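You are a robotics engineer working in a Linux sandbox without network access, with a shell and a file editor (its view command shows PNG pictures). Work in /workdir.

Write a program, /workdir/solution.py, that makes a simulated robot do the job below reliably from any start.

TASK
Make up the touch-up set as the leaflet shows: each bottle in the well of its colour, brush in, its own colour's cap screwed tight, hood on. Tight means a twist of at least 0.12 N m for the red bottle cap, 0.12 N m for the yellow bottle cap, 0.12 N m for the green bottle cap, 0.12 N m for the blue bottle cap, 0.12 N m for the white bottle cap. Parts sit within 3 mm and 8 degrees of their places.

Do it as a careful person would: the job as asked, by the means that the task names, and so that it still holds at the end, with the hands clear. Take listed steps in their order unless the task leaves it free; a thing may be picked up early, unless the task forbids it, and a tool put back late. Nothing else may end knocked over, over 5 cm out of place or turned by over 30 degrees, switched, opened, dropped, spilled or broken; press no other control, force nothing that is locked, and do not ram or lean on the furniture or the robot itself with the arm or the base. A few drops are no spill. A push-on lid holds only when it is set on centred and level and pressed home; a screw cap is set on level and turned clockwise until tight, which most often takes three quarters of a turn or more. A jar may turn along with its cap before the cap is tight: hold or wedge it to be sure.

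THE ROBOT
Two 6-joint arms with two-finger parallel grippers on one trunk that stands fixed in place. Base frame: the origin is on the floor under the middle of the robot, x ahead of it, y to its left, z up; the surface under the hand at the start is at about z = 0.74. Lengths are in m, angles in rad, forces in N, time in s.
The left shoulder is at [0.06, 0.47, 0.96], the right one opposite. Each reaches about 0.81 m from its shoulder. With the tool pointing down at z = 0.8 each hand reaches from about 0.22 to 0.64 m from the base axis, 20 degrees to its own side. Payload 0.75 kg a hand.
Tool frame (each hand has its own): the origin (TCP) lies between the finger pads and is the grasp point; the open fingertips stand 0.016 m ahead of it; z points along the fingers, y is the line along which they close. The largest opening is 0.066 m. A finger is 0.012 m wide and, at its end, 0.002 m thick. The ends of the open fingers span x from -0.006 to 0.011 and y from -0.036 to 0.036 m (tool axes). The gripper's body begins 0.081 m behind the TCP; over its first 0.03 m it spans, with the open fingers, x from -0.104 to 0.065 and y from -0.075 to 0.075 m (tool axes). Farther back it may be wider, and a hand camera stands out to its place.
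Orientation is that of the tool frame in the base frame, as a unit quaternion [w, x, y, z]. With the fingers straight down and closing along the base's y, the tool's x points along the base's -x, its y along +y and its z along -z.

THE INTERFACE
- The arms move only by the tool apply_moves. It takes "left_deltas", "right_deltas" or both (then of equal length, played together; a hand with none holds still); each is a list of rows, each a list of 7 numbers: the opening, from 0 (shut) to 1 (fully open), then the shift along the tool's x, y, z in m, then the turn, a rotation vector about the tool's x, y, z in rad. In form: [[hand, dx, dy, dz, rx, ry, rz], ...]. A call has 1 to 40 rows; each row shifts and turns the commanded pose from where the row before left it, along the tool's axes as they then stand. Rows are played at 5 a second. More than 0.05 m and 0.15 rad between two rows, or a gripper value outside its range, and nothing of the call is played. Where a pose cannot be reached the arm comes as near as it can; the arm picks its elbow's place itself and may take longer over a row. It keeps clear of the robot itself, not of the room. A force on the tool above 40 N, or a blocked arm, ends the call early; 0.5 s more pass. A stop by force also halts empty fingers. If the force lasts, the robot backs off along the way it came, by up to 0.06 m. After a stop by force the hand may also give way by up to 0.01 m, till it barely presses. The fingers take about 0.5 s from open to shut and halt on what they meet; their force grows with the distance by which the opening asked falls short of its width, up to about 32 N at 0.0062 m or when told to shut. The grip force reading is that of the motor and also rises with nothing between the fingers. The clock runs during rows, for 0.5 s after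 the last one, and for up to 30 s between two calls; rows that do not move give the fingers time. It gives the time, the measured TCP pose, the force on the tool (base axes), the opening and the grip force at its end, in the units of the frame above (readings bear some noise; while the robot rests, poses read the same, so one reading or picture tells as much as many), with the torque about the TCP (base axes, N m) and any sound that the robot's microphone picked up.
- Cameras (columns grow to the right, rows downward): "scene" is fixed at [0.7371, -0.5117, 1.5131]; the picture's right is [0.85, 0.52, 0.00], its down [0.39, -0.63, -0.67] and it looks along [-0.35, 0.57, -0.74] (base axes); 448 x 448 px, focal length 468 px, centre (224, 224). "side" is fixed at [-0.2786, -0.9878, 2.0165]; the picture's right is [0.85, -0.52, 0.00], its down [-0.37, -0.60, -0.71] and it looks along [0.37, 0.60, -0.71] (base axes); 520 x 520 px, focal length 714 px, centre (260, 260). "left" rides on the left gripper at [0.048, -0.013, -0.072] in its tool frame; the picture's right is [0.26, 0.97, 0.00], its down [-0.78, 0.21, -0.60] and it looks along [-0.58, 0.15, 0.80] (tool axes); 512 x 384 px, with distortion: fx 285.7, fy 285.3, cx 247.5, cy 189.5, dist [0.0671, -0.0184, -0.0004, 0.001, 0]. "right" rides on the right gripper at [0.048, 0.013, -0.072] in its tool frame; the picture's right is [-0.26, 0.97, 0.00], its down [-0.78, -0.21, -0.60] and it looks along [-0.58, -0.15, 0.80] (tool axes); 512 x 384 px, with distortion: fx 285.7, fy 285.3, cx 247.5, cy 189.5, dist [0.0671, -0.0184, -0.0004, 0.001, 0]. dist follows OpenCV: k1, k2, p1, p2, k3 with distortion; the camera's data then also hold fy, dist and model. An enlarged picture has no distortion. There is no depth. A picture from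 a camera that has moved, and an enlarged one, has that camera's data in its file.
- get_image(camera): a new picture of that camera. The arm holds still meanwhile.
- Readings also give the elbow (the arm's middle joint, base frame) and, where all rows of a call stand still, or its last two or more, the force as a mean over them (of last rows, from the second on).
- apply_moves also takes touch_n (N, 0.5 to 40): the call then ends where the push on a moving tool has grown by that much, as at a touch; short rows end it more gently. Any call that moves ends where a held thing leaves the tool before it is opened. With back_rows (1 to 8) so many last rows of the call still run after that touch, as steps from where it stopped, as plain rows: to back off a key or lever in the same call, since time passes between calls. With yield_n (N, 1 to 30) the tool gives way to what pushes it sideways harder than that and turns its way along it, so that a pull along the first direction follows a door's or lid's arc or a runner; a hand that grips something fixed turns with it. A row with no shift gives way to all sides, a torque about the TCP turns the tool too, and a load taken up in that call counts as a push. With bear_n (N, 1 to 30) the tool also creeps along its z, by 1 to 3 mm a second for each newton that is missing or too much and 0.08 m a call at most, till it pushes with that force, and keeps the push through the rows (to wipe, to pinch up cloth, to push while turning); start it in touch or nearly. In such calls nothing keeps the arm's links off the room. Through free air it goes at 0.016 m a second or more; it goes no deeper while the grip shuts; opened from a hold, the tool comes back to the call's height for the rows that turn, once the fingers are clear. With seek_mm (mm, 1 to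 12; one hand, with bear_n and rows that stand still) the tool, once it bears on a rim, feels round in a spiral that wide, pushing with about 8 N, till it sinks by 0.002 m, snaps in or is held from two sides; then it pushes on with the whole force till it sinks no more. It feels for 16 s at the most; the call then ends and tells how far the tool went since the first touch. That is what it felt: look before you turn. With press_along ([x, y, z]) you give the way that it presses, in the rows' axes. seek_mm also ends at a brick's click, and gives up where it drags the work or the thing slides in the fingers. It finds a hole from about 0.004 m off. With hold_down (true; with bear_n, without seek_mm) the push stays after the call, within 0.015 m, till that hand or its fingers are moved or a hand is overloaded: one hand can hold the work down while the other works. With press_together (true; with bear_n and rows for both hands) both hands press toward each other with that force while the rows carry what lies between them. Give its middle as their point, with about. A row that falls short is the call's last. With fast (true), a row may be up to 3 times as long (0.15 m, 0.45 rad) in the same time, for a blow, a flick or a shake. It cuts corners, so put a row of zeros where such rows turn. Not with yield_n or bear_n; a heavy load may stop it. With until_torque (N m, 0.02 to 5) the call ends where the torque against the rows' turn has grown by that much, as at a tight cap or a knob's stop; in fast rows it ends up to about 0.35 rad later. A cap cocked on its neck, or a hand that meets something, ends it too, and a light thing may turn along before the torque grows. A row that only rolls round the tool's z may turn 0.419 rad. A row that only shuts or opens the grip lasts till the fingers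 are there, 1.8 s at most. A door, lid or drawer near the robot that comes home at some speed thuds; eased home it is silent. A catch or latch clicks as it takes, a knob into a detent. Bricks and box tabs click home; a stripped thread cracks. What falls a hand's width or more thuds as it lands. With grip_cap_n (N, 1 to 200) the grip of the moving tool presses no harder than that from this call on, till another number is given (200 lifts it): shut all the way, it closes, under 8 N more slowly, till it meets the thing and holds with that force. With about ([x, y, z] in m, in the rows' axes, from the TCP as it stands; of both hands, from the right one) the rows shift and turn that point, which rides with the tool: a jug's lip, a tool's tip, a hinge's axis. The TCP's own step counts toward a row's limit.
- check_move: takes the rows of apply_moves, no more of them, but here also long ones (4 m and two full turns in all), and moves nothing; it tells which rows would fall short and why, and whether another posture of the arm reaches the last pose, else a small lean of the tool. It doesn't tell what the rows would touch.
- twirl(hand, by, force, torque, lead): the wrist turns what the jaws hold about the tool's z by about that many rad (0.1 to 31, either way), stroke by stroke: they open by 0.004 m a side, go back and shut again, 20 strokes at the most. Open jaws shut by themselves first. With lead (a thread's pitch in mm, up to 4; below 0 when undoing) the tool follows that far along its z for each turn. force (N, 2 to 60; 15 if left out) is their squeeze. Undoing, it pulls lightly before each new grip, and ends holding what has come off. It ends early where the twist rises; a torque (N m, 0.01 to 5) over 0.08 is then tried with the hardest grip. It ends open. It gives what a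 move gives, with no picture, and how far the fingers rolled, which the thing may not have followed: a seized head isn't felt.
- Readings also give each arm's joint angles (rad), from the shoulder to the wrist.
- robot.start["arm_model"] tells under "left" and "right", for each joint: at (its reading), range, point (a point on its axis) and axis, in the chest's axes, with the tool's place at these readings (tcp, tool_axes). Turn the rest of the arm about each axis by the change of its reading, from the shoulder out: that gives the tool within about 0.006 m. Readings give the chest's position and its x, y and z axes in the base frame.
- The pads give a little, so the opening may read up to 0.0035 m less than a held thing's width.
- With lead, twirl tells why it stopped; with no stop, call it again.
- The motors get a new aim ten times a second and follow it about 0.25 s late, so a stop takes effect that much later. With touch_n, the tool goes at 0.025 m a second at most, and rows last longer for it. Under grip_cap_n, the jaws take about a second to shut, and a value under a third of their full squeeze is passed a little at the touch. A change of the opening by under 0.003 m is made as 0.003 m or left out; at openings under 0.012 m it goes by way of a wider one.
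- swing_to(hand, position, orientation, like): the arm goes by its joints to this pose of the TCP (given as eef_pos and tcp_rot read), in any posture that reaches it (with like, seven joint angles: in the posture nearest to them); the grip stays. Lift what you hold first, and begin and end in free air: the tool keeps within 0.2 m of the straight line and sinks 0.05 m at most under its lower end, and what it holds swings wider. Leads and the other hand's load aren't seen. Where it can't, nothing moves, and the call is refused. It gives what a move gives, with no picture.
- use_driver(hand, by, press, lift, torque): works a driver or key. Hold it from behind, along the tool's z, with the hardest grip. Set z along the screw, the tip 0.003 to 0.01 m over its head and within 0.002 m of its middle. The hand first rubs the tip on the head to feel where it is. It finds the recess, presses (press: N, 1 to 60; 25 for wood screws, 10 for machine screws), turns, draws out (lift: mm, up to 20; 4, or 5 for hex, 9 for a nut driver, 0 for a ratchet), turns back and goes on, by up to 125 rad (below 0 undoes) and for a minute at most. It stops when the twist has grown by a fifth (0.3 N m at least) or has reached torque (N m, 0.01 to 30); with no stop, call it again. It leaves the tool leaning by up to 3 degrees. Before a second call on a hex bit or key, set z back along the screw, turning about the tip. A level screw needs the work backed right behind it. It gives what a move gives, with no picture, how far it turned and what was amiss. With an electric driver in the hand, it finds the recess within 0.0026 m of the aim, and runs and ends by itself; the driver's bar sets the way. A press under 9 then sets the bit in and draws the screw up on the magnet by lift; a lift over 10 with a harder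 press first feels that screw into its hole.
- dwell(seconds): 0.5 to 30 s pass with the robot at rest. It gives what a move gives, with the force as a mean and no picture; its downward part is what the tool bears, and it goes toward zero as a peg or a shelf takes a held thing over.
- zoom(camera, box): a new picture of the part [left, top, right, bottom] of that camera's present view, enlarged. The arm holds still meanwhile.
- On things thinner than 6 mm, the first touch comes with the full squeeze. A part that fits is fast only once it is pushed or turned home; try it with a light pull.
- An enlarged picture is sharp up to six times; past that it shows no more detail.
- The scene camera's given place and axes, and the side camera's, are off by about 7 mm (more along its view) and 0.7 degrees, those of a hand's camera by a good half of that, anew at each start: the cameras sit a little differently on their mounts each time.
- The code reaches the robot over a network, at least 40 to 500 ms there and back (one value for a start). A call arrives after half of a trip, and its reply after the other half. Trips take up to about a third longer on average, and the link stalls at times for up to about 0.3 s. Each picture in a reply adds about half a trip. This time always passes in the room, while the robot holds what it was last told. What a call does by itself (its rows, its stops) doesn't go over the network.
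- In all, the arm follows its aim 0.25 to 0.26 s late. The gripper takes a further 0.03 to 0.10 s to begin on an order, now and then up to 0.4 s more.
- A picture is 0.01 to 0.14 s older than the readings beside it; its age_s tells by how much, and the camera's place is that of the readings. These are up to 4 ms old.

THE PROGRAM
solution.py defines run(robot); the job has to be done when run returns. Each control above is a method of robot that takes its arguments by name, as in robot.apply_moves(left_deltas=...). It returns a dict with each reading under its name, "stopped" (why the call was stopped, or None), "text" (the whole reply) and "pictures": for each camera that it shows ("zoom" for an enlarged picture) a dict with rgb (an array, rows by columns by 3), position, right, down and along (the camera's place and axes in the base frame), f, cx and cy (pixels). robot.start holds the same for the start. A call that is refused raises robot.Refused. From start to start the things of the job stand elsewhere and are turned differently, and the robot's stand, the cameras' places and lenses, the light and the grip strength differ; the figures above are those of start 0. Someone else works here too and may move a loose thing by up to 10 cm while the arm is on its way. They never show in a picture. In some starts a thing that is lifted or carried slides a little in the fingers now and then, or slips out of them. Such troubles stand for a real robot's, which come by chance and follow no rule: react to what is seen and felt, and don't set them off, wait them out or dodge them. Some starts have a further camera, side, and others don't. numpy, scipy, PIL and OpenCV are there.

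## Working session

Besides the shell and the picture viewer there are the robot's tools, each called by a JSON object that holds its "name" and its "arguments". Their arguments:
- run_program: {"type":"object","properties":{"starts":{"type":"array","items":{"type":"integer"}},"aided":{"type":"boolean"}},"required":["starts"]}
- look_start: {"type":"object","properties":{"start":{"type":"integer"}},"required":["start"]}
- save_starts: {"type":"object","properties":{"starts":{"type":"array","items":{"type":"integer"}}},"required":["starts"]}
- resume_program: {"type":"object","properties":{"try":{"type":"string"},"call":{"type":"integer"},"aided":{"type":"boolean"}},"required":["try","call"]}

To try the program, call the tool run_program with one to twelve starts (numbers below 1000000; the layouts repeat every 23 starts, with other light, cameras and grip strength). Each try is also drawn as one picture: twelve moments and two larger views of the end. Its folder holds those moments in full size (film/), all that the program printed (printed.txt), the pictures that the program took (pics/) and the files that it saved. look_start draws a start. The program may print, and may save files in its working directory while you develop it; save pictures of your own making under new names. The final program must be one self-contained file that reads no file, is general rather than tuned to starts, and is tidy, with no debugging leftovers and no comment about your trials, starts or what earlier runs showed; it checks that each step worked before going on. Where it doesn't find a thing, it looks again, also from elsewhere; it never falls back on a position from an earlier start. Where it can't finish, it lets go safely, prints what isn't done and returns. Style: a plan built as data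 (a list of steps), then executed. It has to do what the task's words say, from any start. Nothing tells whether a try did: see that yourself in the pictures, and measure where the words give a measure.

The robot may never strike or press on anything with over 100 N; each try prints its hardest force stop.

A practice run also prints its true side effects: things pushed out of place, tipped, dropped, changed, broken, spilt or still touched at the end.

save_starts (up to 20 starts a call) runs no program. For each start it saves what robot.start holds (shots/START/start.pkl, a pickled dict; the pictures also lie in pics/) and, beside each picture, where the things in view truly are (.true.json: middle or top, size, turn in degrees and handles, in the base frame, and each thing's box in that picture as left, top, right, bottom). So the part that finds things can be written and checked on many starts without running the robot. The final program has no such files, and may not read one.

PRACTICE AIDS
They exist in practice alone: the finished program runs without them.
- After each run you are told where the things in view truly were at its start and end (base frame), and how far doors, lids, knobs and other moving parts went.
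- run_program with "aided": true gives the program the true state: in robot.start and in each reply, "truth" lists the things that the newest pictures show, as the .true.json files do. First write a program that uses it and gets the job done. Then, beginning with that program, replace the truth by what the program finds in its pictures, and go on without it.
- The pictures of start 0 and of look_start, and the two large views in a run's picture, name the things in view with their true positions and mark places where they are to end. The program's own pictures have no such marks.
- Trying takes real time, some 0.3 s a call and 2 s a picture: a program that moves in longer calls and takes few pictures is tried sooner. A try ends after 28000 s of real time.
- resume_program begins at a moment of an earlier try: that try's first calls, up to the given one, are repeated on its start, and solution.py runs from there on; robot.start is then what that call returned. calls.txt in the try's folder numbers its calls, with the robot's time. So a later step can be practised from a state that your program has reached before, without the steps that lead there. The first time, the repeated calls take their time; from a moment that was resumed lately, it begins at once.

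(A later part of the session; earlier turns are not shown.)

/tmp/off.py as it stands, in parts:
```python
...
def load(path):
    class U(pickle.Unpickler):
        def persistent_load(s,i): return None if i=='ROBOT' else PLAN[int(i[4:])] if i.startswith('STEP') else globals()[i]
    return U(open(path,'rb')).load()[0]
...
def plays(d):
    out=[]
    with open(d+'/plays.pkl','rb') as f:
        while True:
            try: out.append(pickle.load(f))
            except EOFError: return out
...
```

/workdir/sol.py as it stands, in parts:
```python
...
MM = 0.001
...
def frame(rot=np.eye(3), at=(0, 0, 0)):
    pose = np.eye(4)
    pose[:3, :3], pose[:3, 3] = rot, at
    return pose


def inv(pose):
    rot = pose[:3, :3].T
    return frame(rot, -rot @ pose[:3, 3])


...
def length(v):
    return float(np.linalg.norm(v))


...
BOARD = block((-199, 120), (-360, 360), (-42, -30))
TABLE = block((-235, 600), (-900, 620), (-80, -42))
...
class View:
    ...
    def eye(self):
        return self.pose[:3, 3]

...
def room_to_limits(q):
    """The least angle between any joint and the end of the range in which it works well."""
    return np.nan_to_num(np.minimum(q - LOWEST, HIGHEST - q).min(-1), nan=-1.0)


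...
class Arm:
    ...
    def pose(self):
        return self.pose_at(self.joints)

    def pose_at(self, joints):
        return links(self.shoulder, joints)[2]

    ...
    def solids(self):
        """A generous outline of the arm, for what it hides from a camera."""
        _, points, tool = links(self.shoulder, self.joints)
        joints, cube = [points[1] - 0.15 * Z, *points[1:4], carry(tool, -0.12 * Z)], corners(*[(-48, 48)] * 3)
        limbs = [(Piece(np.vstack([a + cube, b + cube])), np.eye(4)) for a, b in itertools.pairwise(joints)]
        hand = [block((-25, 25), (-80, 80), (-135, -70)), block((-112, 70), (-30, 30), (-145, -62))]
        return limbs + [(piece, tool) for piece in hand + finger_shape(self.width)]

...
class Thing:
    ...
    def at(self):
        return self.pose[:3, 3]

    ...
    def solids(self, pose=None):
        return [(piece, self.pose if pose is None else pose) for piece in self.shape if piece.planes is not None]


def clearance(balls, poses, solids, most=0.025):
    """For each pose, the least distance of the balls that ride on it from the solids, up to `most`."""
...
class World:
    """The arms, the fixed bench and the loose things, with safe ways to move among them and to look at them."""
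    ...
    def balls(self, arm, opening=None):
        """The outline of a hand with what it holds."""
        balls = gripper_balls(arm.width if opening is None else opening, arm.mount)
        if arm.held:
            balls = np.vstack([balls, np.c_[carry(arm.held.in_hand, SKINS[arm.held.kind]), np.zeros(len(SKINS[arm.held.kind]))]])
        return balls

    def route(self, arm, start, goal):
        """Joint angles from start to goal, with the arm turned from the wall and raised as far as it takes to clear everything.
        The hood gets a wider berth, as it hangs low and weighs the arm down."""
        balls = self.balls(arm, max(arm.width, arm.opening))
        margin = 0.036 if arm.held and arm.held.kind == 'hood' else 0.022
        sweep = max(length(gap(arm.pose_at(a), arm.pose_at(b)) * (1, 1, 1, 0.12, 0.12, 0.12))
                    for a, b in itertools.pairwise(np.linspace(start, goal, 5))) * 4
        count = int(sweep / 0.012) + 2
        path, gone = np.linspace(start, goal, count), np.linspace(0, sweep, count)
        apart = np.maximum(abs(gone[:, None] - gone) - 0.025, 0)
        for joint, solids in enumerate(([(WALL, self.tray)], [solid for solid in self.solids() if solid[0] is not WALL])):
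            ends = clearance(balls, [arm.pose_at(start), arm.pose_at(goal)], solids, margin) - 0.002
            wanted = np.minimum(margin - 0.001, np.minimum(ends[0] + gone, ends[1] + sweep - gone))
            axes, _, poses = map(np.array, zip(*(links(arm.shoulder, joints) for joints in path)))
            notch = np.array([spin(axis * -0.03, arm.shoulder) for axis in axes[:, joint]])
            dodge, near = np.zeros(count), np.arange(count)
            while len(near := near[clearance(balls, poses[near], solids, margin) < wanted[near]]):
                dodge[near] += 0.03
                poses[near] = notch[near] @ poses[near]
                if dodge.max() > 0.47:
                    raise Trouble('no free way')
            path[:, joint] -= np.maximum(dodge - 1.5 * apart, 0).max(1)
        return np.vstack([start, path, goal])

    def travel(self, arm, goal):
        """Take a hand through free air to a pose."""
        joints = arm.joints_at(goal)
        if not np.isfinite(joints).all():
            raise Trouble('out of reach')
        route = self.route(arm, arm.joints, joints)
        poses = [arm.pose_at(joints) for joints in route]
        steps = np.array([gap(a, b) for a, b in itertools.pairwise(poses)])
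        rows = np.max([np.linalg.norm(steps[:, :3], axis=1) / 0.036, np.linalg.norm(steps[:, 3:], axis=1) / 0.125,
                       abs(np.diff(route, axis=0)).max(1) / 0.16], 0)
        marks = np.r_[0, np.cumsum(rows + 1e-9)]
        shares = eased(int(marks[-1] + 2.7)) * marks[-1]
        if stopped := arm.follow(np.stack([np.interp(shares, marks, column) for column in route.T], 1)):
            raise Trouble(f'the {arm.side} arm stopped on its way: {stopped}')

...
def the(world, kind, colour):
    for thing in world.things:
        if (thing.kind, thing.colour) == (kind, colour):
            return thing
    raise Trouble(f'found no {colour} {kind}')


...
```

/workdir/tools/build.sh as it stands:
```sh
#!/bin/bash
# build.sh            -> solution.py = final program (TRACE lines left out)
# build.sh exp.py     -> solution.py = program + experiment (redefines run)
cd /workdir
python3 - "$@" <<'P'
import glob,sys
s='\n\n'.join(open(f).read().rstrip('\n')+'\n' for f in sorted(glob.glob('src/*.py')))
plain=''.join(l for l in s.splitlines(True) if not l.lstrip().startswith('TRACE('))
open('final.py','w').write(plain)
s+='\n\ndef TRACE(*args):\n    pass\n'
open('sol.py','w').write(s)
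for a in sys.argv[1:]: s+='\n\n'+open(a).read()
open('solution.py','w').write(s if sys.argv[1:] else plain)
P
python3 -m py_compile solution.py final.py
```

{"name": "resume_program", "arguments": {"try": "048_start336", "call": 173, "aided": true}}

```text
start 336: the program ran to its end; ended at 372 s after 5 calls; force stops 0; side effects: none; picture: runs/054_start336/film.png
truly, at the start (base frame, m): red touch-up bottle middle [0.361, 0.207, 0.78], turned 153.0 degrees; brush insert middle [0.424, -0.107, 0.76], turned 47.0 degrees; yellow touch-up bottle middle [0.567, 0.246, 0.78], turned 45.0 degrees; brush insert middle [0.354, -0.25, 0.76], turned -164.0 degrees; green touch-up bottle middle [0.317, 0.294, 0.78], turned -157.0 degrees; brush insert middle [0.345, -0.184, 0.76], turned 142.0 degrees; blue touch-up bottle middle [0.482, 0.255, 0.78], turned -104.0 degrees; brush insert middle [0.306, -0.23, 0.76], turned 157.0 degrees; white touch-up bottle middle [0.352, 0.123, 0.78], turned 78.0 degrees; brush insert middle [0.408, 0.172, 0.76], turned -107.0 degrees; clear hood middle [0.57, 0.03, 0.801], turned -90.0 degrees; red bottle cap middle [0.494, -0.314, 0.765], turned 96.0 degrees; yellow bottle cap middle [0.416, -0.359, 0.753], turned 178.0 degrees; green bottle cap middle [0.349, -0.129, 0.765], turned -52.0 degrees; blue bottle cap middle [0.3, -0.009, 0.765], turned 105.0 degrees; white bottle cap middle [0.311, 0.045, 0.765], turned -81.0 degrees
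truly, at the end (base frame, m): red touch-up bottle middle [0.483, 0.13, 0.792], turned -90.0 degrees; brush insert middle [0.429, -0.109, 0.76], turned 47.0 degrees; yellow touch-up bottle middle [0.484, 0.08, 0.792], turned -90.0 degrees; brush insert middle [0.355, -0.244, 0.76], turned -163.0 degrees; green touch-up bottle middle [0.484, 0.029, 0.792], turned -90.0 degrees; brush insert middle [0.35, -0.181, 0.76], turned 142.0 degrees; blue touch-up bottle middle [0.484, -0.021, 0.792], turned -90.0 degrees; brush insert middle [0.31, -0.226, 0.76], turned 157.0 degrees; white touch-up bottle middle [0.484, -0.071, 0.792], turned -90.0 degrees; brush insert middle [0.403, 0.176, 0.76], turned -107.0 degrees; clear hood middle [0.57, 0.03, 0.801], turned -90.0 degrees; red bottle cap middle [0.494, -0.314, 0.765], turned 96.0 degrees; yellow bottle cap middle [0.416, -0.359, 0.753], turned 178.0 degrees; green bottle cap middle [0.349, -0.129, 0.765], turned -52.0 degrees; blue bottle cap middle [0.3, -0.009, 0.765], turned 105.0 degrees; white bottle cap middle [0.311, 0.045, 0.765], turned -81.0 degrees
open shift [-0.9 -3.9 -0.3] w 46.5 F [-0.6 -0.7  3.5] T [ 0.07 -0.02  0.03]
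wig shift [-2.9 -0.5  5.7] w 47.3 F [-0.3  0.2  1.1] T [-0.06  0.    0.06]
[('red to', [0.483, 0.13, 0.792], -90.0, 0), ('yellow', [0.484, 0.08, 0.792], -90.0, 0), ('green ', [0.484, 0.029, 0.792], -90.0, 0), ('blue t', [0.484, -0.021, 0.792], -90.0, 0), ('white ', [0.484, -0.071, 0.792], -90.0, 0)]
off shift [ -2.7   0.1 -40.8] w 47.3 F [ 0.4  0.4 -3.8] T [-0.14 -0.11  0.01]
[('red to', [0.483, 0.13, 0.792], -90.0, 0), ('yellow', [0.484, 0.08, 0.792], -90.0, 0), ('green ', [0.484, 0.029, 0.792], -90.0, 0), ('blue t', [0.484, -0.021, 0.792], -90.0, 0), ('white ', [0.484, -0.071, 0.792], -90.0, 0)]
```

```bash
cd /workdir && echo "049_start348 0103 115 wig" > /tmp/cure.txt
```

```text
(no output)
```

{"name": "resume_program", "arguments": {"try": "049_start348", "call": 115, "aided": true}}

```text
start 348: the program ran to its end; ended at 200 s after 5 calls; force stops 0; side effects: none; picture: runs/055_start348/film.png
truly, at the start (base frame, m): red touch-up bottle middle [0.336, 0.391, 0.78], turned 9.0 degrees; brush insert middle [0.58, 0.388, 0.76], turned 38.0 degrees; yellow touch-up bottle middle [0.511, 0.391, 0.78], turned -14.0 degrees; brush insert middle [0.324, 0.047, 0.76], turned 86.0 degrees; green touch-up bottle middle [0.417, 0.455, 0.78], turned 168.0 degrees; brush insert middle [0.523, -0.157, 0.76], turned 40.0 degrees; blue touch-up bottle middle [0.33, 0.319, 0.78], turned 131.0 degrees; brush insert middle [0.33, -0.197, 0.76], turned -155.0 degrees; white touch-up bottle middle [0.494, 0.477, 0.78], turned -16.0 degrees; brush insert middle [0.53, 0.34, 0.76], turned -100.0 degrees; clear hood middle [0.57, 0.13, 0.801], turned -90.0 degrees; red bottle cap middle [0.418, -0.011, 0.765], turned 168.0 degrees; yellow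 bottle cap middle [0.554, -0.213, 0.765], turned 101.0 degrees; green bottle cap middle [0.287, -0.055, 0.765], turned 37.0 degrees; blue bottle cap middle [0.389, -0.218, 0.765], turned 110.0 degrees; white bottle cap middle [0.32, -0.145, 0.765], turned 152.0 degrees
truly, at the end (base frame, m): red touch-up bottle middle [0.335, 0.391, 0.78], turned 9.0 degrees; brush insert middle [0.583, 0.388, 0.76], turned 38.0 degrees; yellow touch-up bottle middle [0.484, 0.181, 0.792], turned -90.0 degrees; brush insert middle [0.325, 0.049, 0.758], turned 84.0 degrees; green touch-up bottle middle [0.483, 0.131, 0.792], turned -90.0 degrees; brush insert middle [0.526, -0.156, 0.758], turned 38.0 degrees; blue touch-up bottle middle [0.483, 0.081, 0.792], turned -90.0 degrees; brush insert middle [0.331, -0.193, 0.76], turned -155.0 degrees; white touch-up bottle middle [0.493, 0.477, 0.78], turned -16.0 degrees; brush insert middle [0.527, 0.343, 0.76], turned -100.0 degrees; clear hood middle [0.569, 0.13, 0.801], turned -90.0 degrees; red bottle cap middle [0.417, -0.011, 0.765], turned 168.0 degrees; yellow bottle cap middle [0.554, -0.213, 0.765], turned 101.0 degrees; green bottle cap middle [0.286, -0.055, 0.765], turned 37.0 degrees; blue bottle cap middle [0.389, -0.218, 0.765], turned 110.0 degrees; white bottle cap middle [0.32, -0.145, 0.765], turned 152.0 degrees
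open shift [ 2.1  3.9 -1.3] w 46.3 F [ 4.1 -0.6 -0.9] T [-0.04 -0.1   0.03]
wig shift [-1.  -2.5  5. ] w 47.3 F [-3.8  1.8  0.6] T [-0.04 -0.15 -0.05]
[('red to', [0.335, 0.391, 0.78], 9.0, 0), ('yellow', [0.484, 0.181, 0.792], -90.0, 0), ('green ', [0.483, 0.131, 0.792], -90.0, 0), ('blue t', [0.483, 0.081, 0.792], -90.0, 0), ('white ', [0.493, 0.477, 0.78], -16.0, 0)]
off shift [ -1.1  -1.9 -39.6] w 47.3 F [-0.5  0.6 -4.3] T [-0.13 -0.13  0.  ]
[('red to', [0.335, 0.391, 0.78], 9.0, 0), ('yellow', [0.484, 0.181, 0.792], -90.0, 0), ('green ', [0.483, 0.131, 0.792], -90.0, 0), ('blue t', [0.483, 0.081, 0.792], -90.0, 0), ('white ', [0.493, 0.477, 0.78], -16.0, 0)]
```

```bash
cd /workdir && tools/build.sh; cat /tmp/off.py | head -40
```

```text
import sys,os,glob,pickle,re,json
from PIL import Image
os.chdir('/tmp'); src=open('/workdir/sol.py').read(); exec(compile(src,'sol','exec'),globals())
np.set_printoptions(precision=1,suppress=True,linewidth=200)
def load(path):
    class U(pickle.Unpickler):
        def persistent_load(s,i): return None if i=='ROBOT' else PLAN[int(i[4:])] if i.startswith('STEP') else globals()[i]
    return U(open(path,'rb')).load()[0]
def pics(d):
    fs=sorted(glob.glob(d+'/pics/*_zoom.png'),key=lambda f:int(os.path.basename(f).split('_')[0]))
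    calls=[int(l.split()[0]) for l in open(d+'/calls.txt') if l.split()[-1]=='zoom']
    return dict(zip(calls,fs))
def plays(d):
    out=[]
    with open(d+'/plays.pkl','rb') as f:
        while True:
            try: out.append(pickle.load(f))
            except EOFError: return out
def view_at(w,d,call,P=None,F=None):
    f=(F or pics(d))[call]; p=json.load(open(f[:-3]+'json')); p['rgb']=np.array(Image.open(f))[:,:,:3]
    pl=[q for q in (P or plays(d)) if q['n']<call][-1]; arm=w.arms[pl['side']]; arm.reading,arm.width=pl['r'],pl['w']
    v=View(p); arm.note_camera(v.told); v.arm,v.reading,v.finger_gap=arm,arm.reading,arm.width
    return w.aligned(v)
def draw(v,items,out,solids=()):
    im=np.clip(v.rgb,0,255).astype(np.uint8)[:,:,::-1].copy(); im=cv2.resize(im,None,fx=2,fy=2)
    for shape,pose,col in items:
        for u in v.project(outline(shape,pose,v,solids,300)[0])[0]: cv2.circle(im,tuple(((u*2+.5)*16).astype(int)),14,col,-1,cv2.LINE_AA,4)
    cv2.imwrite(out,im)
```

```bash
cd /workdir && cat > /tmp/hm.py <<'P'
exec(open('/tmp/off.py').read())
import inspect as _i
oldsrc=open('/workdir/sol.py').read()
a=oldsrc.index('    def route('); b=oldsrc.index('    def travel(')
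import textwrap
exec(textwrap.dedent(oldsrc[a:b]).replace('def route','def old_route').replace('0.036 if','0.022 if'))
for d in sorted(glob.glob('/workdir/runs/04[289]_*')):
    if not os.path.exists(d+'/plays.pkl'): continue
    P=plays(d); cks=sorted(glob.glob(d+'/ck/*.pkl'))
    for i,p in enumerate(P):
        if p['held']=='hood' and p['fn'][1]=='travel' and P[i-1]['fn'][-1]=='lift' and P[i-2]['fn'][1]=='take':
            ck=[c for c in cks if int(c[-8:-4])<=p['n']][-1]; w,_=load(ck); arm=w.arms[p['side']]
            hood=the(w,'hood','dark'); arm.reading=P[i-2]['r']; arm.width=P[i-2]['w']; arm.opening=0
            if length(arm.pose[:3,3]-hood.at)>0.08: print(d[-12:],'second leg'); hood.pose=frame(hood.pose[:3,:3],arm.pose[:3,3]*(1,1,0)+Z*hood.at[2]); continue
            hood.in_hand=inv(arm.pose)@hood.pose; arm.held=hood
            start=P[i-1]['r']+arm.errors[:6]; k=i
            while P[k+1]['fn']==p['fn']: k+=1
            goal=P[k]['r']+arm.errors[:6]
            if p['stop']: goal=p['aims'][-1]+arm.errors[:6]+np.array([0,.01,.01,0,0,0])
            out=[]
            for f in (old_route,World.route):
                try:
                    r=f(w,arm,start,goal); T=np.array([arm.pose_at(q) for q in r]); lag=np.array([arm.pose_at(q+np.eye(6)[1]*0.04*min(1,j/4,(len(r)-1-j)/4)) for j,q in enumerate(r)])
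                    sol=[s for s in w.solids() if s[0] not in (BOARD,TABLE)]
                    out.append('top %.0f lagged-room %.0f lim %.2f'%(T[:,2,3].max()/MM,clearance(w.balls(arm),lag,sol,0.05).min()/MM,room_to_limits(r).min()))
                except Trouble as t: out.append(str(t))
            print(d[-12:],p['fn'][2],' | '.join(out))
P
timeout 500 python3 /tmp/hm.py
```

```text
042_start299 put_down top 908 lagged-room 9 lim 0.17 | top 932 lagged-room 16 lim 0.17
042_start299 second leg
042_start300 bring top 987 lagged-room 12 lim 0.24 | top 1005 lagged-room 17 lim 0.24
042_start301 bring top 989 lagged-room 14 lim 0.09 | top 1002 lagged-room 19 lim 0.09
042_start302 bring top 991 lagged-room 16 lim 0.16 | top 1008 lagged-room 24 lim 0.16
042_start303 bring top 993 lagged-room 13 lim 0.26 | top 1007 lagged-room 16 lim 0.26
042_start304 bring top 988 lagged-room 4 lim 0.23 | top 1005 lagged-room 23 lim 0.23
042_start305 bring top 984 lagged-room 4 lim 0.10 | top 999 lagged-room 18 lim 0.10
042_start306 bring top 991 lagged-room 15 lim 0.11 | top 1004 lagged-room 21 lim 0.11
042_start307 bring top 990 lagged-room 15 lim 0.10 | top 1003 lagged-room 18 lim 0.10
042_start322 bring top 988 lagged-room 13 lim 0.18 | top 1007 lagged-room 18 lim 0.18
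048_start331 bring top 990 lagged-room 14 lim 0.15 | top 1009 lagged-room 15 lim 0.15
048_start332 bring top 991 lagged-room 16 lim 0.24 | top 1004 lagged-room 22 lim 0.24
048_start333 bring top 990 lagged-room 15 lim 0.09 | top 1002 lagged-room 20 lim 0.09
048_start334 bring top 991 lagged-room 16 lim 0.18 | top 1004 lagged-room 22 lim 0.18
048_start335 bring top 989 lagged-room 15 lim 0.14 | top 1008 lagged-room 21 lim 0.14
048_start336 bring top 989 lagged-room 13 lim 0.15 | top 1007 lagged-room 18 lim 0.15
048_start337 put_down top 932 lagged-room 14 lim 0.32 | top 946 lagged-room 14 lim 0.32
048_start337 second leg
048_start338 bring top 987 lagged-room 12 lim 0.27 | top 1005 lagged-room 18 lim 0.27
048_start339 bring top 992 lagged-room 15 lim 0.12 | top 1005 lagged-room 22 lim 0.12
048_start340 bring top 990 lagged-room 13 lim 0.11 | top 1009 lagged-room 21 lim 0.11
048_start341 bring top 993 lagged-room 7 lim 0.19 | top 1012 lagged-room 15 lim 0.19
048_start342 bring top 989 lagged-room 13 lim 0.25 | top 1007 lagged-room 20 lim 0.25
049_start343 bring top 989 lagged-room 14 lim 0.26 | top 1008 lagged-room 22 lim 0.26
049_start344 bring top 982 lagged-room 2 lim -0.01 | top 996 lagged-room 16 lim -0.01
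049_start344 put_down top 1039 lagged-room 0 lim 0.12 | top 1059 lagged-room 17 lim 0.12
049_start344 second leg
049_start345 bring top 990 lagged-room 14 lim 0.19 | top 1009 lagged-room 22 lim 0.19
049_start346 bring top 988 lagged-room 13 lim 0.27 | top 1006 lagged-room 20 lim 0.27
049_start347 bring top 982 lagged-room 11 lim 0.12 | top 1002 lagged-room 11 lim 0.12
049_start348 put_down top 953 lagged-room 3 lim 0.16 | top 977 lagged-room 3 lim 0.16
049_start348 bring top 977 lagged-room 9 lim 0.18 | top 992 lagged-room 24 lim 0.18
049_start349 bring top 986 lagged-room 15 lim 0.26 | top 1004 lagged-room 16 lim 0.26
049_start350 bring top 991 lagged-room 15 lim 0.24 | top 1002 lagged-room 20 lim 0.24
049_start351 bring top 983 lagged-room 4 lim 0.11 | top 998 lagged-room 16 lim 0.11
049_start352 bring top 995 lagged-room 14 lim 0.08 | top 1008 lagged-room 23 lim 0.08
049_start353 bring top 991 lagged-room 15 lim 0.10 | top 1005 lagged-room 23 lim 0.10
049_start360 put_down top 930 lagged-room 9 lim 0.31 | top 933 lagged-room 15 lim 0.31
049_start360 second leg
```

```bash
cd /workdir && tools/build.sh && cmp solution.py final.py && grep -c -E "TRACE|truth|open\(" solution.py; python3 tools/unused.py; awk '{ if (length($0)>140) c++ } END {print c+0, "long lines"}' solution.py; md5sum solution.py; cp solution.py /tmp/final_056.py; rm -rf /tmp/src_056; cp -r src /tmp/src_056
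```

```text
0
unused def run 2196
default never given sees grow
default never given best_views most
longest 140 0
0 long lines
a1b70389af6baa052932f395dd71cad5  solution.py
```

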